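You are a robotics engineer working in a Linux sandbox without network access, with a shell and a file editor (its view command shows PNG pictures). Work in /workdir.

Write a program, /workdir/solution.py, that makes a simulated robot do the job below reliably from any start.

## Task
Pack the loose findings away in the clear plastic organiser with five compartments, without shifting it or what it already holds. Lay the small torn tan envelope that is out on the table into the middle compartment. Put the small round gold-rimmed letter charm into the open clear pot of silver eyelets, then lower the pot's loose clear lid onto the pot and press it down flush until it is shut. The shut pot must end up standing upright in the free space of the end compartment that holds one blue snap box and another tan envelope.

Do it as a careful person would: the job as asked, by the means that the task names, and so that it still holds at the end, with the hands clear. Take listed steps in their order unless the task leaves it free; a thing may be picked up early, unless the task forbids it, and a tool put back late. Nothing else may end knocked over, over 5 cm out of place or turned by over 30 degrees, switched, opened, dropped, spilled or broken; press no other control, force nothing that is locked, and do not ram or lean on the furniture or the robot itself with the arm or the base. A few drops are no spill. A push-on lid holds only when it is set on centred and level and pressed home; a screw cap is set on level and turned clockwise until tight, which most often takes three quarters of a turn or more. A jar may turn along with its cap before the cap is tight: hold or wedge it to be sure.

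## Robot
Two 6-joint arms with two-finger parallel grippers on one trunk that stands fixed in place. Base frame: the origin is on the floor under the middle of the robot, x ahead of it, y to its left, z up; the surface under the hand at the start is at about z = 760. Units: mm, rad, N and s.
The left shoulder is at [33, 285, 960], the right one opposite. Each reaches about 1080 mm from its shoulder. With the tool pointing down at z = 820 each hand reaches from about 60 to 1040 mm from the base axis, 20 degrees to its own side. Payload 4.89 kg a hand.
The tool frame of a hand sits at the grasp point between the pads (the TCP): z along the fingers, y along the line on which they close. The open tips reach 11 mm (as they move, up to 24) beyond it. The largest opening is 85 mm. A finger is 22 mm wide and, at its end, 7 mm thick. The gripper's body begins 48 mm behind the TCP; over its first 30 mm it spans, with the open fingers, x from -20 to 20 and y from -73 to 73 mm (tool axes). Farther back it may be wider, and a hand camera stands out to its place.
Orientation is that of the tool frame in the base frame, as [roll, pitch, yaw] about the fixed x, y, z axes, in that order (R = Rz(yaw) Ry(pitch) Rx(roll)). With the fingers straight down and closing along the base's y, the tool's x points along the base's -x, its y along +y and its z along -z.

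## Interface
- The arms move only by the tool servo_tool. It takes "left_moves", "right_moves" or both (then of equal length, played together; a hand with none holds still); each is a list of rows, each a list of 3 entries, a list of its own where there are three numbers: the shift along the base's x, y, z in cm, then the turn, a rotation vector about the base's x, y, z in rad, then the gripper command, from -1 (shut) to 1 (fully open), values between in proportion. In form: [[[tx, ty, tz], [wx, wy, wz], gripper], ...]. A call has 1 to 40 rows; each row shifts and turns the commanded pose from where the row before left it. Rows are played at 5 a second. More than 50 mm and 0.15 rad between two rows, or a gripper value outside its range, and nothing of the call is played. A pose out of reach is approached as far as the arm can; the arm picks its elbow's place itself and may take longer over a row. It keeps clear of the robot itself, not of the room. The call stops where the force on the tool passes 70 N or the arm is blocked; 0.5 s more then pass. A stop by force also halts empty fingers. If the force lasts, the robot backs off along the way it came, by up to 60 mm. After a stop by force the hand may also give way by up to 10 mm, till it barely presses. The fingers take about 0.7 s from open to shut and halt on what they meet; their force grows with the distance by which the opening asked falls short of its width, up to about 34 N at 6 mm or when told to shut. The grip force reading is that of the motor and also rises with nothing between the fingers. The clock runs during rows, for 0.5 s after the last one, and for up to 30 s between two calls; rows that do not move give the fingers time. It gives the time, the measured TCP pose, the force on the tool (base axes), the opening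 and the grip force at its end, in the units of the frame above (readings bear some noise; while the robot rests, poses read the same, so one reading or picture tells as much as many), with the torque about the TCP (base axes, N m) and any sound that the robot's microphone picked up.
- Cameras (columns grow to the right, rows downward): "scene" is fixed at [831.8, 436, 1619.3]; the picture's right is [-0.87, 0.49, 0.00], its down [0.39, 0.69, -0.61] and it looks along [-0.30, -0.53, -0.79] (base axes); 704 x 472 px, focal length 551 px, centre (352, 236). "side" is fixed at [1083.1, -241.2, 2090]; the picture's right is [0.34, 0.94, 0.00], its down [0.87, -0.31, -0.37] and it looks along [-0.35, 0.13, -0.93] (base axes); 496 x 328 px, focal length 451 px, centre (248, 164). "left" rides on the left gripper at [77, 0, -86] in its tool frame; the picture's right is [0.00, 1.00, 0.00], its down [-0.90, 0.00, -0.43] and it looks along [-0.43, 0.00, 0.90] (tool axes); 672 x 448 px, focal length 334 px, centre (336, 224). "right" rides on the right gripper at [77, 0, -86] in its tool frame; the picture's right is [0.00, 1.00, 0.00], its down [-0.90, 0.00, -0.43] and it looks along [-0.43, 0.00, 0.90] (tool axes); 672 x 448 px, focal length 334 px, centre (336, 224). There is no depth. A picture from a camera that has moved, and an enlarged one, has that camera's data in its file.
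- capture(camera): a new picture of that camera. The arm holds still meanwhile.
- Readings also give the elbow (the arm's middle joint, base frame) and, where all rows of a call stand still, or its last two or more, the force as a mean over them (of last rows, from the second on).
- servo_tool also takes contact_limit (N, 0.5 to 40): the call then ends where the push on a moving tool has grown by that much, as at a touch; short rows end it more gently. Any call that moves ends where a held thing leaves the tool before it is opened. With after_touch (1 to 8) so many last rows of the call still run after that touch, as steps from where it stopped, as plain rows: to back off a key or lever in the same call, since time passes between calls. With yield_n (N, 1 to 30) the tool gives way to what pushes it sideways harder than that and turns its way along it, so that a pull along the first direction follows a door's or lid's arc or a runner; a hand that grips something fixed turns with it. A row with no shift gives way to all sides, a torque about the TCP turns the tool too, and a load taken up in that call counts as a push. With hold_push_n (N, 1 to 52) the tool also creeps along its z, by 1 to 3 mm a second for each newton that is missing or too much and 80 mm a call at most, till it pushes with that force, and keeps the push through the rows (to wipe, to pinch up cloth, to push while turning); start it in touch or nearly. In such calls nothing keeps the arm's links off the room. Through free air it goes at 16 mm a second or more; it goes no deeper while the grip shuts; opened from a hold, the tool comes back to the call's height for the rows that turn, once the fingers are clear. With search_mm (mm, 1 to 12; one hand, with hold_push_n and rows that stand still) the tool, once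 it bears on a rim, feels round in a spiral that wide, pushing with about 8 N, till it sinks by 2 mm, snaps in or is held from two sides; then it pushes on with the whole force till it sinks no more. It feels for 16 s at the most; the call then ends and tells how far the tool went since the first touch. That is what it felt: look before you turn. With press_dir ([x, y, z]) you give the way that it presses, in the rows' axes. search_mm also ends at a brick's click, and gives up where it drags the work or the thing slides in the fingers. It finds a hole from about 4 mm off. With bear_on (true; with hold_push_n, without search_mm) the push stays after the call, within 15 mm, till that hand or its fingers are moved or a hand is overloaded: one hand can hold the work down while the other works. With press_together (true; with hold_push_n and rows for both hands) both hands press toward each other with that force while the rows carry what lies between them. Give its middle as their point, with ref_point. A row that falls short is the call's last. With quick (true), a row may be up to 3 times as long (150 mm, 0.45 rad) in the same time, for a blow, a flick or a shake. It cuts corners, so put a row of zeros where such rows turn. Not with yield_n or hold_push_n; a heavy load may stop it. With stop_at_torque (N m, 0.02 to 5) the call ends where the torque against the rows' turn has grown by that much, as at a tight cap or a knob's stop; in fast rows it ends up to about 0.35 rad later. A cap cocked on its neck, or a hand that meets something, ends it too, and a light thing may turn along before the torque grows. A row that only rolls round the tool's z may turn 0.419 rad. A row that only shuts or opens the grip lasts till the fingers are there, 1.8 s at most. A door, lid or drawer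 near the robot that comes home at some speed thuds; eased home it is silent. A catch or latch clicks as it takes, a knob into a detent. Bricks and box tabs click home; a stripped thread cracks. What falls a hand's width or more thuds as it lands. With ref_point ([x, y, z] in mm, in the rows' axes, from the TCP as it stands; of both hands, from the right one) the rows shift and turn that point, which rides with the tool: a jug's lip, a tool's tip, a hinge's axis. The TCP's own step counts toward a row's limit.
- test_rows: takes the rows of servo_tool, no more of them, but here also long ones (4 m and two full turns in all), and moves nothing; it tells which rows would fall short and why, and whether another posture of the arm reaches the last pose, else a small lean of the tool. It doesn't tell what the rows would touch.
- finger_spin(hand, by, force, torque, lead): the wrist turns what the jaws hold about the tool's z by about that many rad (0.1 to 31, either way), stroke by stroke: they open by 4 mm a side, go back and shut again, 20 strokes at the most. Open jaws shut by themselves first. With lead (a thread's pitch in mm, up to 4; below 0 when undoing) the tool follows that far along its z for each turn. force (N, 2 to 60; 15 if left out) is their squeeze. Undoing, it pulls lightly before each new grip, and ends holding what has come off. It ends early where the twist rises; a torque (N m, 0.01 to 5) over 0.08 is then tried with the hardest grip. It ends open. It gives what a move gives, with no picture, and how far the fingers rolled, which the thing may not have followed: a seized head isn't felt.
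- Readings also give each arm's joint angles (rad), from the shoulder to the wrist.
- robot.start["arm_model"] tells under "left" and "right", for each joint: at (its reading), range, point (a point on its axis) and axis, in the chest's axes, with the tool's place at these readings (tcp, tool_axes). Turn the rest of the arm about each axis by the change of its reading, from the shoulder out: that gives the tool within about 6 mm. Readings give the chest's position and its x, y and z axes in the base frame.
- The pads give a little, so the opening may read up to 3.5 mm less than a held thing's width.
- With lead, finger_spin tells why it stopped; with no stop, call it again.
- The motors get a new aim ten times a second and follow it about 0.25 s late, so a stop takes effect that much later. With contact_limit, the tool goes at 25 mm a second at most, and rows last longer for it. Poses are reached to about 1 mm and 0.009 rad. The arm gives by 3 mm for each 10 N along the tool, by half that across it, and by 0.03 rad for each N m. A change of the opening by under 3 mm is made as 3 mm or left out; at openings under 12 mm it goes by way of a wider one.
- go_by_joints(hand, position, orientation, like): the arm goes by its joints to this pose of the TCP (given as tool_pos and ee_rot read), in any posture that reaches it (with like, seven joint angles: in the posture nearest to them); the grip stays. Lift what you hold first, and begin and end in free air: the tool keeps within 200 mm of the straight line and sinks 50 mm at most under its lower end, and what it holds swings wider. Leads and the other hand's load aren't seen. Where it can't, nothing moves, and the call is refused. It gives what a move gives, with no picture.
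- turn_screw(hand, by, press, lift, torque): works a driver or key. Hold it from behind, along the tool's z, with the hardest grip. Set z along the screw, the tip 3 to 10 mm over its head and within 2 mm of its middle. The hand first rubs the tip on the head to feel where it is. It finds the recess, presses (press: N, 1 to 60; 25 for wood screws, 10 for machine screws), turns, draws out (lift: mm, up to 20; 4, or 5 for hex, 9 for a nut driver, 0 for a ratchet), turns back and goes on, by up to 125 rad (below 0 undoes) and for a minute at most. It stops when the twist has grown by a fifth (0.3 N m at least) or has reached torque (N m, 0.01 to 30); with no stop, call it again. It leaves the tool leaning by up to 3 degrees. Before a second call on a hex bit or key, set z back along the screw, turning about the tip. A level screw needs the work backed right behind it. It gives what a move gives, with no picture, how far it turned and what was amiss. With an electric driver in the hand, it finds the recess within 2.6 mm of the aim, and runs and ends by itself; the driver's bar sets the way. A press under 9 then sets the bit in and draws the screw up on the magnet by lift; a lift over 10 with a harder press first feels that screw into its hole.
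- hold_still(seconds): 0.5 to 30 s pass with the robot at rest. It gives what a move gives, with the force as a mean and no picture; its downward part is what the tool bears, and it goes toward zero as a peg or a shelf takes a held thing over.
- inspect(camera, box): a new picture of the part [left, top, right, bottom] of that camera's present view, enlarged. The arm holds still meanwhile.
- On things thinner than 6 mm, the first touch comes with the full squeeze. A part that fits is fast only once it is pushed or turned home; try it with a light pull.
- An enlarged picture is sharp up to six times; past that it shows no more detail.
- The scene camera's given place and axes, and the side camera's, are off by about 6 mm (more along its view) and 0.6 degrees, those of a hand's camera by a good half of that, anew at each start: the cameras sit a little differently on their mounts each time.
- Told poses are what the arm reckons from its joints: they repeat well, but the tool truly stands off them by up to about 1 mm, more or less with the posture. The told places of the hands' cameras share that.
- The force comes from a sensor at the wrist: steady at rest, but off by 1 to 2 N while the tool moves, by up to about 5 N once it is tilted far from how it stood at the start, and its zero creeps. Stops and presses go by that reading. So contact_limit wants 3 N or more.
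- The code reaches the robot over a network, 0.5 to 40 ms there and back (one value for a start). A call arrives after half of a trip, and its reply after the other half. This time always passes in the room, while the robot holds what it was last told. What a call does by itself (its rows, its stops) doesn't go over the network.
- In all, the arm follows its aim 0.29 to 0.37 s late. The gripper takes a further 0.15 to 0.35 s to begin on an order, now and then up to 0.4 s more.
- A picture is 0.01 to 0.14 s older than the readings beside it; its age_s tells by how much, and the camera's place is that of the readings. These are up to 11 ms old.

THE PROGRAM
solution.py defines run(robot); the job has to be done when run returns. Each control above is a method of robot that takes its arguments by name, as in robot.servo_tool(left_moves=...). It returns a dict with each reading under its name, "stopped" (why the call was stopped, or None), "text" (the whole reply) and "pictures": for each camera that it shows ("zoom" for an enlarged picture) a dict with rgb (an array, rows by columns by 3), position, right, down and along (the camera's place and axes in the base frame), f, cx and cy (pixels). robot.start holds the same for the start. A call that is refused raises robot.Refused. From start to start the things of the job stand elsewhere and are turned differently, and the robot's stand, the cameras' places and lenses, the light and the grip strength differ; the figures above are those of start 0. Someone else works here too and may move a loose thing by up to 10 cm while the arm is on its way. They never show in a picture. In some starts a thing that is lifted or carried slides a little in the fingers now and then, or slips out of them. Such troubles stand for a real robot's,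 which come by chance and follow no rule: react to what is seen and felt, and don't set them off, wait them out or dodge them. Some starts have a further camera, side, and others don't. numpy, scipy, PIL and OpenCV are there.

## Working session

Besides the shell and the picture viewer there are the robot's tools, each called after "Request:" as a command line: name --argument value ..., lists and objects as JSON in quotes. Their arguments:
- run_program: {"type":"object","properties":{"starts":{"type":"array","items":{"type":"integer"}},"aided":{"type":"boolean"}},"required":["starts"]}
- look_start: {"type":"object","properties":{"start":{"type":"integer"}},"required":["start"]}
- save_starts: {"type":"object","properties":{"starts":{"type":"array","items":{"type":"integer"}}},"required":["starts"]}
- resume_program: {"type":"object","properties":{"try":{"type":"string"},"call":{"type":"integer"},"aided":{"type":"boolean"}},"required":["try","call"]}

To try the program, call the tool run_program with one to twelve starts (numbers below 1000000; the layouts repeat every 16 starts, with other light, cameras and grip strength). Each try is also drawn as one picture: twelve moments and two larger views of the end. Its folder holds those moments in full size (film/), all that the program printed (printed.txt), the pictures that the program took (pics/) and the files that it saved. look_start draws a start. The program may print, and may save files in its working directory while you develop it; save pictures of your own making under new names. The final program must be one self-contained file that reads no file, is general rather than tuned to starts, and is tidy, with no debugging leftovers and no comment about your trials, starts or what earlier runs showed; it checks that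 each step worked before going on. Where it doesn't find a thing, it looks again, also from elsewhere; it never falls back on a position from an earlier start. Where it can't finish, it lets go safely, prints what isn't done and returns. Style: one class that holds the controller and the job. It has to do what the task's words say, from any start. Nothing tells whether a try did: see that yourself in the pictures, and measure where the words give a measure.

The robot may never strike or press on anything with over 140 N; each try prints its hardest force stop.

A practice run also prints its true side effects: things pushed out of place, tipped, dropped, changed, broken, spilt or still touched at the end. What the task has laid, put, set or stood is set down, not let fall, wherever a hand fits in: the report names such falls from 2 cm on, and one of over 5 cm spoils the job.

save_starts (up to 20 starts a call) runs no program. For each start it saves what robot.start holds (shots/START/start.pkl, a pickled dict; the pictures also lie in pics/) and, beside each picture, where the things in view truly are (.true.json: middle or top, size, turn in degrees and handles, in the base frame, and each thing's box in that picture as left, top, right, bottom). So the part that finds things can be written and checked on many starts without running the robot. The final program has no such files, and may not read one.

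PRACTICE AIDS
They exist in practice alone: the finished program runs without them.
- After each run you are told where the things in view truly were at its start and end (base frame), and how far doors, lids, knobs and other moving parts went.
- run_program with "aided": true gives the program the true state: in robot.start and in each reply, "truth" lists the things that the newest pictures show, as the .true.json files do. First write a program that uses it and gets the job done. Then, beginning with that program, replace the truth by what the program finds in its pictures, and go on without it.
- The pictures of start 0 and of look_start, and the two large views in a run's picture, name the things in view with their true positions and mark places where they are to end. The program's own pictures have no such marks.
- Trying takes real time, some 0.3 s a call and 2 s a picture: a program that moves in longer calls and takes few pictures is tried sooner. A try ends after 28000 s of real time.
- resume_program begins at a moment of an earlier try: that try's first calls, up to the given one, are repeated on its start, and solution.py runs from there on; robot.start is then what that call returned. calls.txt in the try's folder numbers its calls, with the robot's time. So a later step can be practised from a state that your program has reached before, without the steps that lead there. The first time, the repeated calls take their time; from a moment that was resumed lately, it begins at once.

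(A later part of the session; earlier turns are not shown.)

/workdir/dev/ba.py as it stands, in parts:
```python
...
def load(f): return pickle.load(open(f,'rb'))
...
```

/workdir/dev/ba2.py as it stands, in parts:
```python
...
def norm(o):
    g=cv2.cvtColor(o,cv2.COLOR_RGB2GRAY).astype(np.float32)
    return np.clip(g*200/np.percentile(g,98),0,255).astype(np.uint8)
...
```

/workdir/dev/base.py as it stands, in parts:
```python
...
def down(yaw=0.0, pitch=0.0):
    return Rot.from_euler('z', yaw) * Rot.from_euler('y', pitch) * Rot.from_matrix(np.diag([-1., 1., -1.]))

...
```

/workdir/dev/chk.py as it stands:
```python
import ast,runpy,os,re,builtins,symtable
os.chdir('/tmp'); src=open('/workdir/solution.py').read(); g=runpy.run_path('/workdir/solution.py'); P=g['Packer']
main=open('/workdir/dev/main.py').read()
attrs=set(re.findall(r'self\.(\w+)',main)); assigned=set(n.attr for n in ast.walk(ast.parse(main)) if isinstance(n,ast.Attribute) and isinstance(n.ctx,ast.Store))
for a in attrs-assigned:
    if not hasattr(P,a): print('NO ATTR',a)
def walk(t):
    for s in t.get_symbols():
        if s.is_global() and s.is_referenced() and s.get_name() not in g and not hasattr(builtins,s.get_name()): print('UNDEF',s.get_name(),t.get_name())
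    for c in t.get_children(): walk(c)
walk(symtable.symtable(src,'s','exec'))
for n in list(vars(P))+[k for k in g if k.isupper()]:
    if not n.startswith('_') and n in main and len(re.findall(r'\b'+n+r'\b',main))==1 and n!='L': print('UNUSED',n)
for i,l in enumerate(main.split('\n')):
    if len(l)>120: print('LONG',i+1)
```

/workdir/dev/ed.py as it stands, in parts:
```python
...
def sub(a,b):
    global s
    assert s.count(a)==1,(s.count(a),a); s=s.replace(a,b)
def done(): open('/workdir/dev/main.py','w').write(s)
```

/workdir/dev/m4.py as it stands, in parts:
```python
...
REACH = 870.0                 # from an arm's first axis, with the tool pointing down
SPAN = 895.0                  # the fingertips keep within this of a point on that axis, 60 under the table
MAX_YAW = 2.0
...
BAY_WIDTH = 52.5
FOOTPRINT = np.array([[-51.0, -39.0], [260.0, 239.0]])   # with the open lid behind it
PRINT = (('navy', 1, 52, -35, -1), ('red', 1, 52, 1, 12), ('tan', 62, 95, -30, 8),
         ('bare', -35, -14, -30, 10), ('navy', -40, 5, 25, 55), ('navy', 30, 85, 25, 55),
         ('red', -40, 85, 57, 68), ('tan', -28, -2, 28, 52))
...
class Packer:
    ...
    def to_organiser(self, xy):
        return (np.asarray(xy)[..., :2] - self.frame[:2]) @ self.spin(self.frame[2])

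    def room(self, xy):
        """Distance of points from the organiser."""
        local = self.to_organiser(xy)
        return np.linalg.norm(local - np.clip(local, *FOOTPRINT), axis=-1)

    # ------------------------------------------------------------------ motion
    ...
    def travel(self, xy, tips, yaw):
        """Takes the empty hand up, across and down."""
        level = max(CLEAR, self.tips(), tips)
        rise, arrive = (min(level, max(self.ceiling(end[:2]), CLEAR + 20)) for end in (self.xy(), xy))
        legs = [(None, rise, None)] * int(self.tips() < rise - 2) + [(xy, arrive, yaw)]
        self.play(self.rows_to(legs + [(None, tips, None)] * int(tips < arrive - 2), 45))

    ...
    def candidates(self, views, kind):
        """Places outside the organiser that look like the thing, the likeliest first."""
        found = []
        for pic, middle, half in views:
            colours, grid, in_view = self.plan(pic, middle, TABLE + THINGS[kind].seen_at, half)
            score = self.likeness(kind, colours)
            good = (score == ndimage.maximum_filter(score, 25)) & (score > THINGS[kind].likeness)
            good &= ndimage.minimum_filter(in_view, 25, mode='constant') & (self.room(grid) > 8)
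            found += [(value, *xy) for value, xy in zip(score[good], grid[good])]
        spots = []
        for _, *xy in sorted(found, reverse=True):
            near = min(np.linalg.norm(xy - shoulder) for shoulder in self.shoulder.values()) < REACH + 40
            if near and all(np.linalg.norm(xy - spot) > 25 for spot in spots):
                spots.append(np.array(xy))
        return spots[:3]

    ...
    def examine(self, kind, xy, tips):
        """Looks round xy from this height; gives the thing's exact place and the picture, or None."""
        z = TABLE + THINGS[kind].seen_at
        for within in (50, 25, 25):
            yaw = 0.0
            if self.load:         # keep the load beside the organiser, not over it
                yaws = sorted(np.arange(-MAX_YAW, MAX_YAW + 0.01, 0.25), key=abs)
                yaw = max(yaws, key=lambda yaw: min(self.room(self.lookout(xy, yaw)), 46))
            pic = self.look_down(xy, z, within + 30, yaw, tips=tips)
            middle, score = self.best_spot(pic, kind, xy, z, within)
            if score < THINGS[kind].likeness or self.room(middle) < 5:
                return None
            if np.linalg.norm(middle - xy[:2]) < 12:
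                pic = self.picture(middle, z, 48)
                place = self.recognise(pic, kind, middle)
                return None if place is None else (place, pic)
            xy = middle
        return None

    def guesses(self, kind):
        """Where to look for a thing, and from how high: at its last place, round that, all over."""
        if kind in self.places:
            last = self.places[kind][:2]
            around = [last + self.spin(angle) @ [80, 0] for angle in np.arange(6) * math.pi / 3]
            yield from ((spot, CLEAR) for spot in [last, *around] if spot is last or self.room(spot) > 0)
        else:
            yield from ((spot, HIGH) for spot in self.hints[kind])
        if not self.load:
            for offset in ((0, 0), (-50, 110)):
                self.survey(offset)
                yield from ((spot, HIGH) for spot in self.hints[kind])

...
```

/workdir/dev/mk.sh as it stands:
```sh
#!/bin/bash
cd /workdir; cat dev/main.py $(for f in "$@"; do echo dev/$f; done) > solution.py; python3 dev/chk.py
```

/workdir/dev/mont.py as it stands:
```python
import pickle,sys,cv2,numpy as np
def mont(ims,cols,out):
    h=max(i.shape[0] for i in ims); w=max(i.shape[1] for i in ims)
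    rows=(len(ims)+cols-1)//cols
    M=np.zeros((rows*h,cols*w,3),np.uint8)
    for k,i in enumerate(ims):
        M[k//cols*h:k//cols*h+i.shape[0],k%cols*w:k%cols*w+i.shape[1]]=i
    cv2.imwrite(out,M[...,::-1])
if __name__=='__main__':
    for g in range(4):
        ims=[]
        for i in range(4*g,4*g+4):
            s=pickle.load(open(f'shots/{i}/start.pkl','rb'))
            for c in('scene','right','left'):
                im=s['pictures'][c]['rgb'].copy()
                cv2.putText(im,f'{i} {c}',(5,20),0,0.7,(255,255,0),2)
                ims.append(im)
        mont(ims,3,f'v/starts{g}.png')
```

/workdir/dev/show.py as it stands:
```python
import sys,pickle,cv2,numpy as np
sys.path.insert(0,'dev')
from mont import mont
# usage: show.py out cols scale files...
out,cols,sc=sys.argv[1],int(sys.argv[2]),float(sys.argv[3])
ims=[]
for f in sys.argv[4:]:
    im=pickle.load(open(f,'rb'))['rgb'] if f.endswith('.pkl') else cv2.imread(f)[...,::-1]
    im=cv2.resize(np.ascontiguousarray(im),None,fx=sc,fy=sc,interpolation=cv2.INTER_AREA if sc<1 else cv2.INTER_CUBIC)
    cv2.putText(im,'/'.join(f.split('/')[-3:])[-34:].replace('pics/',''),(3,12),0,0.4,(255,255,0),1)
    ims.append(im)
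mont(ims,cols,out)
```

```bash
cd /workdir && sed -n 720,991p dev/main.py
```

```text
        self.jaws(grip.squeeze)
        if abs(self.width() - grip.width) > grip.slack or not self.gripping():
            self.jaws(grip.opening)
            raise RuntimeError(f'the fingers missed the {grip.kind}')
        self.load, self.refuge = grip, np.r_[xy[:2], yaw]
        self.move(tips=SKIM + grip.hang + dip, step=10)

    def release(self, extra=7):
        """Opens the fingers a little and rises straight up."""
        self.places[self.load.kind], self.load = self.xy(), None
        self.jaws(self.width() + extra)
        self.move(tips=max(self.tips(), CLEAR), step=20)
        self.lean = np.zeros(3)

    def let_go(self):
        """Sets a load down where the table is known to be free, and brings the hand up."""
        self.lean = np.zeros(3)
        if self.load:
            self.carry(self.refuge, self.refuge[2])
            self.move(tips=TABLE + self.load.hang - 1, step=3, contact_limit=3)
            self.release()
        elif self.hand:
            self.move(tips=max(self.tips(), CLEAR))

    def held_lid(self):
        """Pose of the lid in the fingers, with or without the pot, and the picture of it."""
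        above = SHUT_HEIGHT - self.load.hang if self.load.hang else LID_HEIGHT
        guess = np.r_[self.xy(), self.tips() + above]
        pic = self.picture(guess, guess[2], 36)
        lid, score = self.fit_rings(pic, LID_RINGS, guess, 4, 5)
        if score < 0.6:
            raise RuntimeError('the lid is not to be made out in the fingers')
        return lid, pic

    def level_lid(self, slope=(0, 0)):
        """Leans the hand until the lid in it has this slope; gives its pose and the picture."""
        for _ in range(4):
            lid, pic = self.held_lid()
            excess = (lid[3:] - slope) @ self.spin(self.yaw())
            if np.hypot(*excess) < 0.03:
                return lid, pic
            self.lean = self.lean + [-excess[1], excess[0], 0]
            if np.linalg.norm(self.lean) > 0.2:
                break
            self.move()
        raise RuntimeError('the lid sits askew in the fingers')

    def bring_near_pot(self, yaw):
        way = self.xy() - self.places['pot'][:2]
        self.carry(self.places['pot'][:2] + way * min(70 / np.linalg.norm(way), 1), yaw)

    def bring_over_pot(self, yaw):
        """Carries the load to straight above the open pot, which may have been moved meanwhile."""
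        pot = self.places['pot']
        for _ in range(3):
            self.carry(pot, yaw, CARRY)
            rim = np.r_[pot[:2], TABLE + POT_RIM + 1]
            seen, score = self.fit_rings(self.picture(rim, rim[2], 40), RIM_RING, rim, 4, 2)
            if score > 0.3 and np.linalg.norm(seen[:2] - pot[:2]) < 3:
                return pot[:2]
            last, (pot, pic) = pot, self.locate('pot', self.hand)
            if np.linalg.norm(pot[:2] - last[:2]) < 1.5:
                self.carry(pot, yaw, CARRY)
                return pot[:2]
        raise RuntimeError('the pot does not stay where it was seen')

    # ------------------------------------------------------------------ the job

    def envelope_in_bay(self):
        """Whether the envelope lies in the middle compartment."""
        spot = self.from_organiser(MIDDLE_BAY)
        yaw = self.wrap(self.frame[2] - SIDE[self.hand] * math.pi / 2, math.pi + 0.2)
        pic = self.look_down(spot, FLOOR + 8, 75, yaw, 15, CLEAR + 40)
        middle, _ = self.best_spot(pic, 'envelope', spot, FLOOR + 8, 45)
        place, score = self.fit_envelope(pic, middle, FLOOR + 8)
        return score > 0.55 and abs(self.to_organiser(place)[1] - MIDDLE_BAY[1]) < 12

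    def pick_envelope(self):
        """Takes the envelope squarely; one that lies hemmed in is first moved to the forecourt."""
        place, pic = self.locate('envelope', 'left', self.from_organiser(MIDDLE_BAY))
        if place[3] > 0:
            grip, aim, square = ENVELOPE_ENDS, place[:2], place[2] + math.pi / 2
        else:
            grip, aim, square = ENVELOPE_SIDES, place[:2] + self.spin(place[2]) @ [6, 0], place[2]
        options = [(square + k * math.pi / 12, 1.7 if k % 12 else 0) for k in range(24)]
        yaw = self.best_yaw(pic, grip, aim, options)
        if abs(self.wrap(yaw - square, math.pi)) > 0.1:
            self.pick(ENVELOPE_ANYHOW, place, yaw)
            self.refuge[:2] = self.from_organiser([FORECOURT, MIDDLE_BAY[1]])
            raise RuntimeError('the envelope lay hemmed in')
        self.pick(grip, aim, yaw, ENVELOPE_ROLL * math.sin(yaw - place[2]))

    def stow_envelope(self):
        if 'envelope' in self.places and self.room(self.places['envelope']) < 30 and self.envelope_in_bay():
            return
        self.pick_envelope()
        yaws = [self.wrap(self.frame[2] + turn) for turn in (math.pi / 2, -math.pi / 2)]
        lengthwise = min(yaws, key=lambda yaw: abs(yaw - self.yaw()))
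        self.carry(self.from_organiser([FORECOURT, MIDDLE_BAY[1]]), lengthwise)
        z = self.tips() + 4
        held, score = self.fit_envelope(self.picture(self.xy(), z, 44), self.xy(), z)
        outline = held[:2] + ENVELOPE_OUTLINE * [1, held[3]] @ self.spin(held[2]).T
        across = self.to_organiser(outline)[:, 1] - self.to_organiser(self.xy())[1]
        aside = (across.min() + across.max()) / 2
        if score < 0.55 or np.ptp(across) > BAY_WIDTH - 2.5 or abs(aside) > (4 if held[3] > 0 else 10):
            raise RuntimeError('the envelope has slid in the fingers')
        aim = self.from_organiser(MIDDLE_BAY - [0, aside])
        over_wall = [(None, WALL_TOP + 5, None), (aim, None, None), (None, WALL_TOP - 5, None)]
        self.play(self.rows_to(over_wall, 30))
        self.move(aim, FLOOR + 8, step=5, contact_limit=3)
        if self.tips() > FLOOR + 18:
            raise RuntimeError('the envelope caught on the way into its compartment')
        self.release(6)
        if not self.envelope_in_bay():
            raise RuntimeError('the envelope is not seen in the middle compartment')

    def charm_in_pot(self):
        pot, pic = self.locate('pot', 'right')
        return self.best_spot(pic, 'charm', pot, TABLE + 14, 15)[1] > 0.2

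    def drop_in_charm(self):
        if self.charm_in_pot():
            return
        place, pic = self.locate('charm', 'right', self.places['pot'])
        anyway = [(yaw, 0) for yaw in np.arange(-1.6, 1.61, 0.2)]
        self.pick(CHARM_RIM, place, self.best_yaw(pic, CHARM_RIM, place, anyway))
        self.bring_near_pot(self.yaw())
        self.move(self.bring_over_pot(self.yaw()), self.felt_table + POT_RIM + 2, step=5, contact_limit=3)
        self.release(4)
        if not self.charm_in_pot():
            raise RuntimeError('the charm is not seen in the pot')

    def seat_lid(self, yaw):
        """Hooks the tilted lid over the rim and draws the pot along, which centres it; then presses."""
        self.bring_near_pot(yaw)
        pot = self.bring_over_pot(yaw)
        lid, rim = self.level_lid()[0], self.felt_table + POT_RIM
        if abs(lid[2] - self.tips() - LID_HEIGHT - 0.7) > 2.2:
            raise RuntimeError('the lid has slid in the fingers')
        ahead = np.r_[self.spin(self.yaw())[:, 0], 0]
        tilt, still = LID_TILT * np.cross(ahead, [0, 0, 1]), np.zeros(3)
        edge = np.r_[lid[:2], self.tips()] - POT_RADIUS * ahead - self.pose()[0]
        way = np.r_[pot - lid[:2], rim + 3 - self.tips()] - 2.5 * ahead
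        self.play([(way / 3, tilt / 3)] * 3 + [REST], ref_point=edge.tolist())
        self.shift([0, 0, -6.5], 5, contact_limit=3)
        draw, level = [(1.5 * ahead, still)] * 3, [(0.4 * ahead, -tilt / 5)] * 5
        self.play([([0, 0, 0.7], still), *draw, *level, REST],
                  ref_point=Rotation.from_rotvec(tilt).apply(edge).tolist())
        if not self.shift([0, 0, -5], 5, contact_limit=4) or self.tips() > rim - 0.6:
            raise RuntimeError('the lid does not go onto the pot')
        self.places['pot'] = self.xy()
        self.release()

    def press_lid(self, pot):
        """Presses on the middle of the lid with the shut fingers until it snaps."""
        self.jaws(0)
        self.travel(pot, TABLE + SHUT_HEIGHT + 12, 0)
        if not self.shift([0, 0, -17], 10, contact_limit=4):
            self.move(tips=CLEAR)
            raise RuntimeError('the pot is no longer under the fingers')
        for force in (18, 28):
            if not self.snapped:
                self.play([REST] * 12, hold_push_n=force)
        self.move(tips=CLEAR)

    def pick_by_lid(self, grip, place, pic):
        """Takes the lid, or the shut pot, with the fingers clear of the lid's tab."""
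        across_tab = [(place[2] + back + turn, abs(turn) + back)
                      for back in (0, math.pi) for turn in np.arange(-3, 4) * 0.2]
        self.pick(grip, place, self.best_yaw(pic, grip, place, across_tab))

    def check_pot(self):
        """The pot's place and picture; a lid that lies askew on it is taken off."""
        pot, pic = self.locate('pot', 'right')
        lid, score = self.fit_rings(pic, LID_RINGS, np.r_[pot[:2], TABLE + SHUT_HEIGHT + 2], 13, 5)
        if score > 0.4 and np.hypot(*lid[3:]) > 0.055:
            refuge = self.refuge
            self.pick_by_lid(LID_ON_POT, np.r_[lid[:2], self.tab_heading(pic, lid)], pic)
            self.load, self.refuge = LID_RIM, refuge
            raise RuntimeError('the lid lay askew on the pot')
        return pot, pic

    def shut_pot(self):
        pot, pic = self.check_pot()
        if math.isnan(pot[2]):
            self.snapped = False
            self.pick_by_lid(LID_RIM, *self.locate('lid', 'right', pot))
            anyway = [(yaw, 0.1 * abs(yaw - self.frame[2])) for yaw in np.arange(-1.6, 1.61, 0.2)]
            self.seat_lid(self.best_yaw(pic, POT_TOP, pot, anyway))
            pot, _ = self.check_pot()
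            if math.isnan(pot[2]):
                raise RuntimeError('the lid is not seen on the pot')
        if not self.snapped:
            self.press_lid(pot)

    def pot_in_bay(self):
        """Whether the shut pot stands upright on the floor of the end compartment."""
        top = np.r_[self.from_organiser([FRONT_WALL / 2, END_BAY]), FLOOR + SHUT_HEIGHT]
        lid, score = self.fit_rings(self.look_down(top, top[2], 40, self.frame[2], 10), LID_RINGS, top, 6, 5)
        return score > 0.4 and lid[2] < top[2] + 6 and np.hypot(*lid[3:]) < 0.1

    def stow_pot(self):
        if self.room(self.places.get('pot', np.zeros(2))) < 30 and self.pot_in_bay():
            return
        if not self.snapped:
            self.shut_pot()
        self.choose_hand('right', self.from_organiser([0, END_BAY]))
        spot = self.measure_gap()
        pot, pic = self.locate('pot', self.hand, spot)
        if math.isnan(pot[2]):
            self.snapped = False
            raise RuntimeError('the pot is open')
        self.pick_by_lid(POT_TOP, pot, pic)
        yaw = self.wrap(self.frame[2] + self.yaw() - pot[2])      # with the tab over the snap box
        if abs(yaw) > MAX_YAW:
            self.refuge[2] -= math.copysign(1.6, self.wrap(pot[2] - self.frame[2]))
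            raise RuntimeError('the pot has to be turned and gripped anew')
        self.carry(self.from_organiser([FORECOURT, END_BAY]), yaw)
        slope = -POT_TILT * self.spin(self.frame[2])[:, 0]
        self.lean = np.cross(np.r_[slope @ self.spin(yaw), 0], [0, 0, 1])
        self.move()
        lid, pic = self.level_lid(slope)
        if self.line_scores(pic, self.line_picture(pic, lid, 0.2), self.ring_points(COLLAR_RING), lid) < 0.2:
            self.load, self.snapped = LID_RIM, False
            raise RuntimeError('the lid came off the pot')
        if lid[2] - self.tips() < SHUT_HEIGHT - POT_TOP.hang - 2:
            raise RuntimeError('the pot has slid in the fingers')
        aim = self.xy() + spot - lid[:2] + self.spin(self.frame[2]) @ [3, 0]       # well clear of the wall
        self.carry(aim, yaw)
        if self.move(aim, WALL_TOP + 2.5, step=5, contact_limit=3):
            raise RuntimeError('the pot caught on the way into its compartment')
        lid, _ = self.held_lid()
        if np.hypot(*lid[3:] - slope) > 0.045 or np.linalg.norm(spot - lid[:2]) > 6:
            raise RuntimeError('the pot has slid in the fingers')
        foot = SHUT_HEIGHT / 2 * (lid[3:] - slope)
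        self.settle(self.xy() + spot - lid[:2] - foot, np.array([0.35, 1.2]), self.frame[2])
        self.release(6)
        if not self.pot_in_bay():
            raise RuntimeError('the pot is not seen standing in the end compartment')

    def attempt(self, step, what):
        """Carries a step out, anew after any trouble; tells whether it is done."""
        searches = 0
        for _ in range(TRIES):
            try:
                self.let_go()
                step()
                return True
            except (RuntimeError, LookupError, ValueError, self.robot.Refused) as trouble:
                print(f'{what}: {trouble}')
                searches += isinstance(trouble, LookupError)
                if searches == SEARCHES:
                    break
        return False

    def run(self):
        steps = {'find the organiser': (self.survey, None),
                 'lay the envelope into the middle compartment': (self.stow_envelope, 'find the organiser'),
                 'put the charm into the pot': (self.drop_in_charm, 'find the organiser'),
                 'shut the pot': (self.shut_pot, 'put the charm into the pot'),
                 'stand the pot in the end compartment': (self.stow_pot, 'shut the pot')}
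        done = {None}
        for what, (step, needs) in steps.items():
            if needs in done and self.attempt(step, what):
                done.add(what)
        self.attempt(self.park, 'clear the hands')
        left = [what for what in steps if what not in done]
        print('Not done: ' + '; '.join(left) if left else 'All is packed.')


def run(robot):
    Packer(robot).run()
```

```bash
cd /workdir && sed -n 78,95p runs/039_start105/calls.txt | cut -c1-260; cat solution.py; cat dev/dbg.py; ls runs/039_start105 runs/039_start105/film
```

```text
78 162.9 s servo_tool
79 162.9 s inspect
80 163.0 s inspect
81 167.0 s servo_tool
82 171.2 s servo_tool
83 171.2 s inspect
84 175.0 s servo_tool
85 178.0 s servo_tool
86 178.0 s inspect
87 178.0 s inspect
88 180.7 s servo_tool
89 180.7 s inspect
90 180.8 s inspect
91 183.0 s servo_tool
92 186.2 s servo_tool
93 187.3 s servo_tool
94 190.3 s servo_tool
95 192.0 s servo_tool
def run(robot):
    s=robot.hold_still(seconds=3); print(s['right_tool_pos'],s['left_tool_pos'])

# ---- development logging
import functools, time as _time
_log=open('log.txt','w')
def _fmt(v):
    if isinstance(v,dict): return '.'
    if isinstance(v,Grip): return v.kind
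    if isinstance(v,(tuple,list)): return '('+' '.join(_fmt(x) for x in v[:6])+')'
    if isinstance(v,np.ndarray): return '['+' '.join(f'{x:.3f}' if abs(x)<0.1 else f'{x:.2f}' for x in v.ravel()[:9])+']'
    if isinstance(v,(float,np.floating)): return f'{v:.2f}'
    return str(v)
def L(*a): _log.write(' '.join(_fmt(x) for x in a)+'\n'); _log.flush()
def _wrap(name,args=True):
    f=getattr(Packer,name)
    @functools.wraps(f)
    def g(self,*a,**k):
        try: r=f(self,*a,**k)
        except Exception as e:
            L(f"{self.state['clock']:.0f}s",name,'RAISED',repr(e)[:120]); raise
        x=[]
        if name=='calibrate': x=[self.hand,self.mount[self.hand],self.frame]
        if name=='survey': x=[self.frame,*[(k,v) for k,v in self.hints.items()]]
        if name in('jaws','settle','shift'): x=[self.xy(),self.tips(),'w',self.width(),self.state[self.hand+'_finger_force'],'F',self.state[self.hand+'_force'][2],'snap' if 'snap' in self.state['text'] else '']
        if name=='measure_gap': x=[self.frame,self.to_organiser(r)]
        if name=='held_lid': x=['rel',r[0][:3]-np.r_[self.xy(),self.tips()]]
        if name=='shift' and abs(a[0][2])<1e-9: return r
        L(f"{self.state['clock']:.0f}s",name,*([v for v in a if isinstance(v,(str,int,float,np.ndarray,Grip))] if args else []),'->',r,*x); return r
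    setattr(Packer,name,g)
for _n in 'check_pot bring_over_pot press_lid calibrate survey jaws settle shift measure_gap held_lid best_spot fit_envelope fit_rings locate best_yaw pick release envelope_in_bay pot_in_bay charm_in_pot'.split(): _wrap(_n)
_wrap('spot_organiser',False)
_play=Packer.play
def _p(self,rows,**o):
    try: return _play(self,rows,**o)
    finally:
        t=[l for l in self.state['text'].split('\n') if 'heard' in l or 'reach' in l or 'left the' in l or 'slid' in l]
        if t: L(f"{self.state['clock']:.0f}s",'TEXT',self.xy(),self.tips(),' | '.join(t)[:200])
Packer.play=_p

def _truth(robot,cams):
    T={}
    for c in cams:
        try: o=robot.capture(camera=c)
        except Exception: continue
        for t in o.get('truth',[]): T[t['name']]=t
    return T
def run(robot):
    aided='truth' in robot.start
    if aided: A=_truth(robot,('scene','side'))
    p=Packer(robot); p.run()
    if aided:
        p.travel(p.from_organiser([40,40]),1050,0); B=_truth(robot,('scene','side',p.hand)); p.park()
        O=np.array(B['organiser fifth bay']['top']); out=[]
        for n,t in B.items():
            c=np.array(t.get('centre',t.get('top')))
            if n in('eyelet pot','eyelet pot lid','letter charm','torn envelope'): out.append(f"{n.split()[-1]} {(c-O).astype(int).tolist()} t{t.get('tilt')}")
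            elif n in A:
                d=c-np.array(A[n].get('centre',A[n].get('top')))
                if abs(d).max()>=1: out.append(f"MOVED {n} {d.astype(int).tolist()}")
        L('END','; '.join(out))
def _note(self,*v):
    x=[]
    if 'truth' in self.robot.start:
        for t in self.robot.capture(camera=self.hand).get('truth',[]):
            if self.load and t['name']=={'envelope':'torn envelope','pot':'eyelet pot','lid':'eyelet pot lid','charm':'letter charm'}[self.load.kind]:
                d=np.array(t['centre'])-np.r_[self.xy(),self.tips()]; x=['TRUE',np.r_[d[:2]@self.spin(self.yaw()),d[2]],t['tilt']]
    L(f"{self.state['clock']:.0f}s",'NOTE',*v,*x)
Packer.note=_note
_carry=Packer.carry
def _c(self,*a):
    _carry(self,*a); L(f"{self.state['clock']:.0f}s",'carry',self.load,self.xy(),self.tips())
Packer.carry=_c
runs/039_start105:
calls.txt
film
film.png
pics
printed.txt
solution.py

runs/039_start105/film:
00_0s.png
01_50s.png
02_79s.png
03_107s.png
04_138s.png
05_181s.png
06_212s.png
07_265s.png
08_333s.png
09_421s.png
10_524s.png
11_628s.png
```

```bash
cd /workdir && python3 dev/show.py /tmp/m2.png 3 1 runs/039_start105/film/04_138s.png runs/039_start105/film/05_181s.png runs/039_start105/film/06_212s.png; ls runs/039_start105/pics | sed -n 38,60p; cat > solution.py <<'E'
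def run(robot):
    o=robot.capture(camera='scene')
    s=robot.hold_still(seconds=3); print(s['right_tool_pos'],s['left_tool_pos'],s['right_elbow'],s['left_elbow'])
    for t in o.get('truth',[]):
        if 'organiser' in t['name']: print(t['name'],t.get('centre',t.get('top')))
E
```

```text
037_zoom.png
039_zoom.json
039_zoom.png
042_zoom.json
042_zoom.png
043_zoom.json
043_zoom.png
045_zoom.json
045_zoom.png
046_zoom.json
046_zoom.png
060_zoom.json
060_zoom.png
068_zoom.json
068_zoom.png
074_zoom.json
074_zoom.png
077_zoom.json
077_zoom.png
079_zoom.json
079_zoom.png
082_zoom.json
082_zoom.png
```

View /tmp/m2.png

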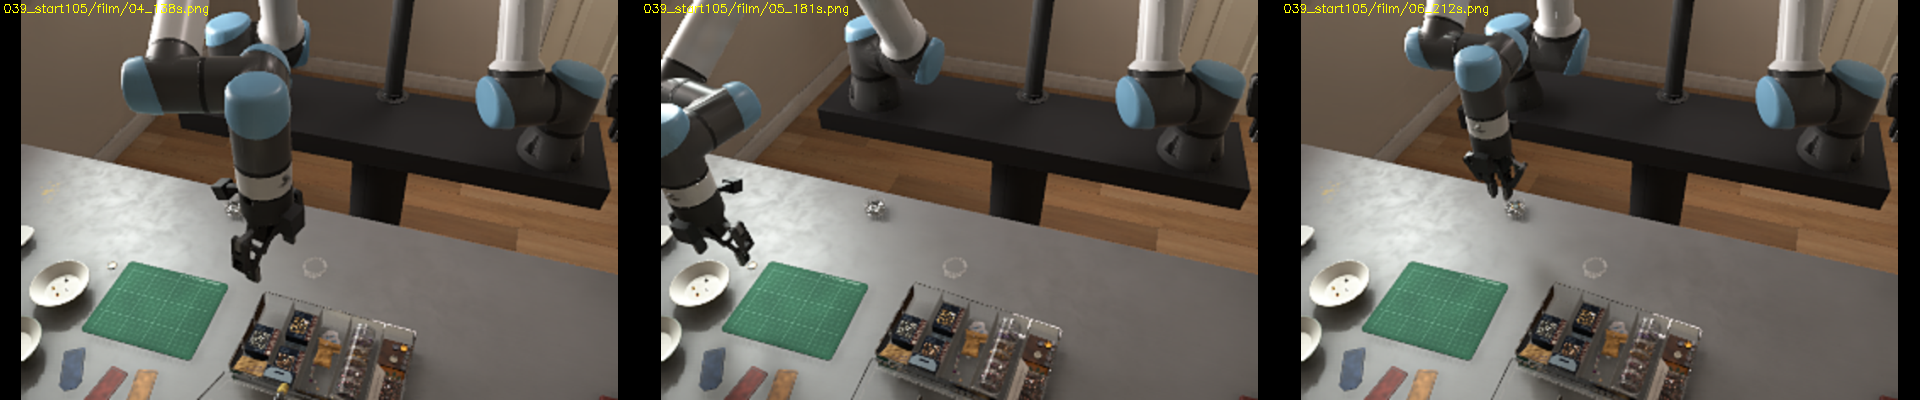

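Request:
resume_program --try "039_start105" --call 84 --aided true

```text
start 105: the program ran to its end; ended at 179 s after 2 calls; force stops 0; side effects: organiser lid was changed; picture: runs/044_start105/film.png
truly, at the start (base frame, mm): torn envelope middle [476.0, 288.0, 765.0], turned 126.0 degrees; organiser third bay top [748.0, 49.0, 762.0], turned -90.0 degrees; letter charm middle [670.0, -426.0, 761.0], turned -4.0 degrees; eyelet pot middle [444.0, -255.0, 773.0], turned -60.0 degrees; organiser fifth bay top [748.0, -59.0, 762.0], turned -90.0 degrees; gem jar lid middle [679.0, 103.0, 782.0], turned -90.0 degrees; purple gem jar middle [692.0, 103.0, 782.0], turned -90.0 degrees; navy button middle [687.0, 161.0, 774.0], turned -70.0 degrees; brass button middle [686.0, 175.0, 774.0], turned -70.0 degrees; topaz gem jar middle [712.0, 103.0, 782.0], turned -90.0 degrees; green button middle [699.0, 182.0, 774.0], turned -70.0 degrees; cream button middle [711.0, 162.0, 774.0], turned -70.0 degrees; maroon button middle [710.0, 182.0, 774.0], turned -70.0 degrees; amber gem jar middle [732.0, 103.0, 782.0], turned -90.0 degrees; brad box middle [699.0, 162.0, 767.0], turned -90.0 degrees; black button middle [721.0, 182.0, 773.0], turned -70.0 degrees
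truly, at the end (base frame, mm): torn envelope middle [710.0, 56.0, 769.0], turned 92.0 degrees; organiser third bay top [731.0, 53.0, 762.0], turned -94.0 degrees; letter charm middle [670.0, -426.0, 761.0], turned -4.0 degrees; eyelet pot middle [444.0, -255.0, 773.0], turned -60.0 degrees; organiser fifth bay top [724.0, -55.0, 762.0], turned -94.0 degrees; press lever middle [801.0, 540.0, 902.0], turned to -48.0 degrees (shut -48.0, open 1.0)
truly, parts that move: press lever turns from -48 (shut) to 1 (open) degrees: -48 at the start, -48 to -48 on the way, -48 at the end; red setter grip slides from 0 (shut) to 40 (open) mm: -0 at the start, -0 to -0 on the way, -0 at the end; teal setter grip slides from 0 (shut) to 40 (open) mm: -0 at the start, -0 to -0 on the way, -0 at the end; organiser lid turns from 0 (shut) to 144 (open) degrees: 190 at the start, 190 to 190 on the way, 190 at the end; yellow setter grip slides from 0 (shut) to 40 (open) mm: -0 at the start, -0 to -0 on the way, -0 at the end
[419.8, -449.9, 1100.5] [419.6, 450.1, 1111.2] [-77.2, -342.9, 1354.9] [-77.9, 343.0, 1355.0]
organiser third bay [731.0, 53.0, 762.0]
organiser fifth bay [724.0, -55.0, 762.0]
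```

```bash
cd /workdir && python3 - <<'E'
import json,glob
for f in sorted(glob.glob('runs/039_start105/pics/*.json')):
    n=int(f.split('/')[-1][:3])
    if 58<=n<=112:
        j=json.load(open(f)); print(n,[round(v) for v in j['position']],[round(v,2) for v in j['right']],round(j['f']))
E
sed -n 55,92p runs/039_start105/calls.txt | tr '\n' ';'; head -c 600 runs/039_start105/printed.txt
```

```text
60 [593, 125, 878] [1.0, -0.0, -0.04] 748
68 [736, 63, 993] [1.0, -0.0, -0.01] 719
74 [633, -52, 1056] [0.0, 1.0, 0.0] 603
77 [650, -51, 946] [0.0, 1.0, 0.0] 935
79 [682, -126, 966] [-0.96, 0.27, 0.0] 984
82 [681, -126, 1046] [-0.96, 0.27, 0.0] 1247
84 [681, 22, 1046] [0.96, 0.27, -0.0] 1336
87 [682, 22, 966] [0.96, 0.27, -0.0] 1039
89 [635, -96, 986] [0.01, 1.0, -0.0] 1169
91 [620, -59, 946] [0.0, 1.0, 0.0] 1100
94 [420, -250, 1235] [0.0, 1.0, 0.0] 1100
95 [420, -250, 1235] [0.0, 1.0, 0.0] 1700
97 [417, -255, 941] [-0.0, 1.0, 0.0] 550
98 [417, -255, 941] [-0.0, 1.0, 0.0] 719
102 [856, 207, 973] [0.0, 1.0, -0.0] 623
105 [644, -426, 1236] [-0.0, 1.0, 0.0] 1100
106 [644, -426, 1236] [-0.0, 1.0, 0.0] 1870
109 [643, -426, 941] [0.01, 1.0, 0.0] 567
110 [643, -426, 941] [0.01, 1.0, 0.0] 748
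55 114.7 s inspect;56 116.6 s servo_tool;57 121.7 s servo_tool;58 122.9 s servo_tool;59 126.8 s servo_tool;60 126.8 s inspect;61 129.9 s servo_tool;62 129.9 s inspect;63 134.8 s servo_tool;64 134.8 s inspect;65 137.6 s servo_tool;66 137.6 s inspect;67 144.5 s servo_tool;68 144.5 s inspect;69 147.1 s servo_tool;70 147.1 s inspect;71 151.9 s servo_tool;72 151.9 s inspect;73 154.5 s servo_tool;74 154.5 s inspect;75 159.6 s servo_tool;76 159.6 s inspect;77 159.7 s inspect;78 162.9 s servo_tool;79 162.9 s inspect;80 163.0 s inspect;81 167.0 s servo_tool;82 171.2 s servo_tool;83 171.2 s inspect;84 175.0 s servo_tool;85 178.0 s servo_tool;86 178.0 s inspect;87 178.0 s inspect;88 180.7 s servo_tool;89 180.7 s inspect;90 180.8 s inspect;91 183.0 s servo_tool;92 186.2 s servo_tool;stand the pot in the end compartment: the free space in the end compartment is too short for the pot
stand the pot in the end compartment: the free space in the end compartment is too short for the pot
stand the pot in the end compartment: the pot is not seen standing in the end compartment
stand the pot in the end compartment: the pot is nowhere to be seen
stand the pot in the end compartment: the pot is nowhere to be seen
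stand the pot in the end compartment: the pot is nowhere to be seen
Not done: stand the pot in the end compartment
```

```bash
cd /workdir && ls shots | tr '\n' ' '; python3 - <<'E'
import json,glob,numpy as np
for s in range(16):
    T={}
    for f in glob.glob(f'shots/{s}/pics/*.true.json'):
        j=json.load(open(f))
        for t in (j if isinstance(j,list) else j.get('things',[])): T[t['name']]=t
    if 'organiser fifth bay' not in T: print(s,'?',list(T)[:3]); continue
    O=np.array(T['organiser fifth bay']['top'][:2])+[-28.4,8]
    print(s,O.round(),*[f"{n.split()[-1]} {(np.array(T[n]['centre'][:2])-O).round().astype(int).tolist()}" for n in('eyelet pot','eyelet pot lid','letter charm','torn envelope') if n in T])
    if s==9:
        for n,t in T.items():
            c=np.array(t.get('centre',t.get('top')))
            if c[2]>800 or 'vase' in n: print('   ',n,(c[:2]-O).round(),c[2],t.get('size'))
E
```

```text
0 1 10 11 12 13 14 15 2 3 4 5 6 7 8 9 0 [820. -51.] pot [-169, -58] lid [-167, 21] charm [-155, -365] envelope [-180, 258]
1 [770.  -1.] pot [-101, -40] lid [-167, 21] charm [-312, -350] envelope [-281, 113]
2 [720. -51.] pot [-305, -173] charm [-283, -125] envelope [-238, 90]
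3 [770.  49.] pot [-272, -8] charm [-180, -281] envelope [-85, 291]
4 [720.  -1.] pot [-185, -335] lid [-167, 21] charm [-110, -115] envelope [-177, 199]
5 [770. -51.] pot [-114, -259] lid [-167, 21] charm [-287, -105] envelope [-262, 37]
6 [770. -51.] pot [-262, -165] lid [-167, 21] charm [-230, -107] envelope [-259, 38]
7 [770.  -1.] pot [-318, 36] charm [-131, -278] envelope [-109, 337]
8 [820.  -1.] pot [-316, -18] lid [-167, 21] charm [-302, -345] envelope [-291, 209]
9 [720. -51.] pot [-276, -204] charm [-50, -375] envelope [-244, 339]
10 [820.  -1.] pot [-231, -312] lid [-167, 21] charm [-5, -82] envelope [-220, 351]
11 [770.  49.] pot [-292, 67] lid [-167, 21] charm [-83, -10] envelope [-310, 261]
12 [770.  -1.] pot [-264, 114] lid [-167, 21] charm [-225, 12] envelope [-200, 228]
13 [770.  -1.] pot [-280, -185] lid [-167, 21] charm [-157, -313] envelope [-294, -10]
14 [770.  -1.] pot [-285, -259] charm [-149, -171] envelope [-55, 332]
15 [720.  -1.] pot [-307, -110] lid [-167, 21] charm [-222, -358] envelope [-176, 100]
```

View /workdir/runs/039_start105/pics/102_zoom.png

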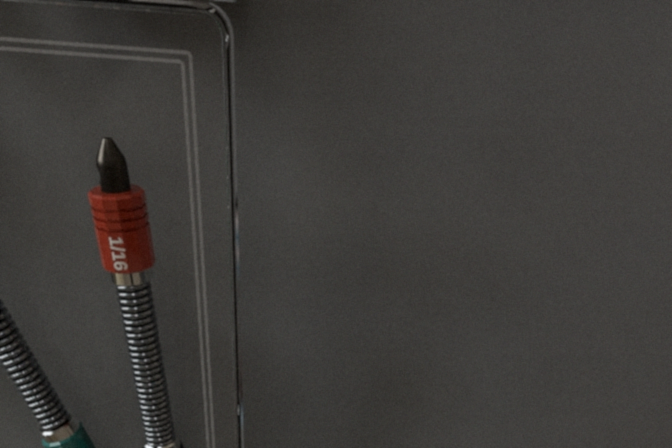

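```bash
cd /workdir && cp dev/main.py dev/m5.py && cat dev/ed.py && python3 - <<'E'
import sys; sys.path.insert(0,'dev')
from ed import *
sub("""SPAN = 895.0 ""","""HIGH_REACH = 775.0            # the same with the hand high up
SPAN = 895.0 """)
sub("""# with the open lid behind it
""","""# with the open lid behind it
OPEN_LID = np.array([[160.0, -39.0], [260.0, 239.0]])    # its part that stands up in the hand's way
""")
sub('''    def room(self, xy):
        """Distance of points from the organiser."""
        local = self.to_organiser(xy)
        return np.linalg.norm(local - np.clip(local, *FOOTPRINT), axis=-1)
''','''    def room(self, xy, part=FOOTPRINT):
        """Distance of points from the organiser."""
        local = self.to_organiser(xy)
        return np.linalg.norm(local - np.clip(local, *part), axis=-1)

    def accessible(self, xy):
        """Whether a hand can come down at these points without touching the organiser."""
        return (self.room(xy) > 5) & (self.room(xy, OPEN_LID) > 75)
''')
sub('''        """Takes the empty hand up, across and down."""
''','''        """Takes the empty hand up, across and down; high up it stops short rather than sinks."""
        if tips == HIGH:
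            way = xy[:2] - self.shoulder[self.hand]
            xy = self.shoulder[self.hand] + way * min(HIGH_REACH / np.linalg.norm(way), 1)
''')
sub("""mode='constant') & (self.room(grid) > 8)""","""mode='constant') & self.accessible(grid)""")
sub("""or self.room(middle) < 5:""","""or not self.accessible(middle):""")
sub("""            yield from ((spot, CLEAR) for spot in [last, *around] if spot is last or self.room(spot) > 0)""",
"""            yield from ((spot, CLEAR) for spot in [last, *filter(self.accessible, around)])""")
done()
E
dev/mk.sh; diff dev/m5.py dev/main.py; free -m
```

```text
s=open('/workdir/dev/main.py').read()
def rep(a,b,new):
    global s
    assert s.count(a)==1,(s.count(a),a)
    i=s.index(a); j=s.index(b,i) if b else len(s); s=s[:i]+new+s[j:]
def sub(a,b):
    global s
    assert s.count(a)==1,(s.count(a),a); s=s.replace(a,b)
def done(): open('/workdir/dev/main.py','w').write(s)
18a19
> HIGH_REACH = 775.0            # the same with the hand high up
41a43
> OPEN_LID = np.array([[160.0, -39.0], [260.0, 239.0]])    # its part that stands up in the hand's way
132c134
<     def room(self, xy):
---
>     def room(self, xy, part=FOOTPRINT):
135c137,141
<         return np.linalg.norm(local - np.clip(local, *FOOTPRINT), axis=-1)
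---
>         return np.linalg.norm(local - np.clip(local, *part), axis=-1)
> 
>     def accessible(self, xy):
>         """Whether a hand can come down at these points without touching the organiser."""
>         return (self.room(xy) > 5) & (self.room(xy, OPEN_LID) > 75)
226c232,235
<         """Takes the empty hand up, across and down."""
---
>         """Takes the empty hand up, across and down; high up it stops short rather than sinks."""
>         if tips == HIGH:
>             way = xy[:2] - self.shoulder[self.hand]
>             xy = self.shoulder[self.hand] + way * min(HIGH_REACH / np.linalg.norm(way), 1)
598c607
<             good &= ndimage.minimum_filter(in_view, 25, mode='constant') & (self.room(grid) > 8)
---
>             good &= ndimage.minimum_filter(in_view, 25, mode='constant') & self.accessible(grid)
635c644
<             if score < THINGS[kind].likeness or self.room(middle) < 5:
---
>             if score < THINGS[kind].likeness or not self.accessible(middle):
649c658
<             yield from ((spot, CLEAR) for spot in [last, *around] if spot is last or self.room(spot) > 0)
---
>             yield from ((spot, CLEAR) for spot in [last, *filter(self.accessible, around)])
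               total        used        free      shared  buff/cache   available
Mem:            3984         371        3470          13         373        3613
Swap:              0           0           0
```

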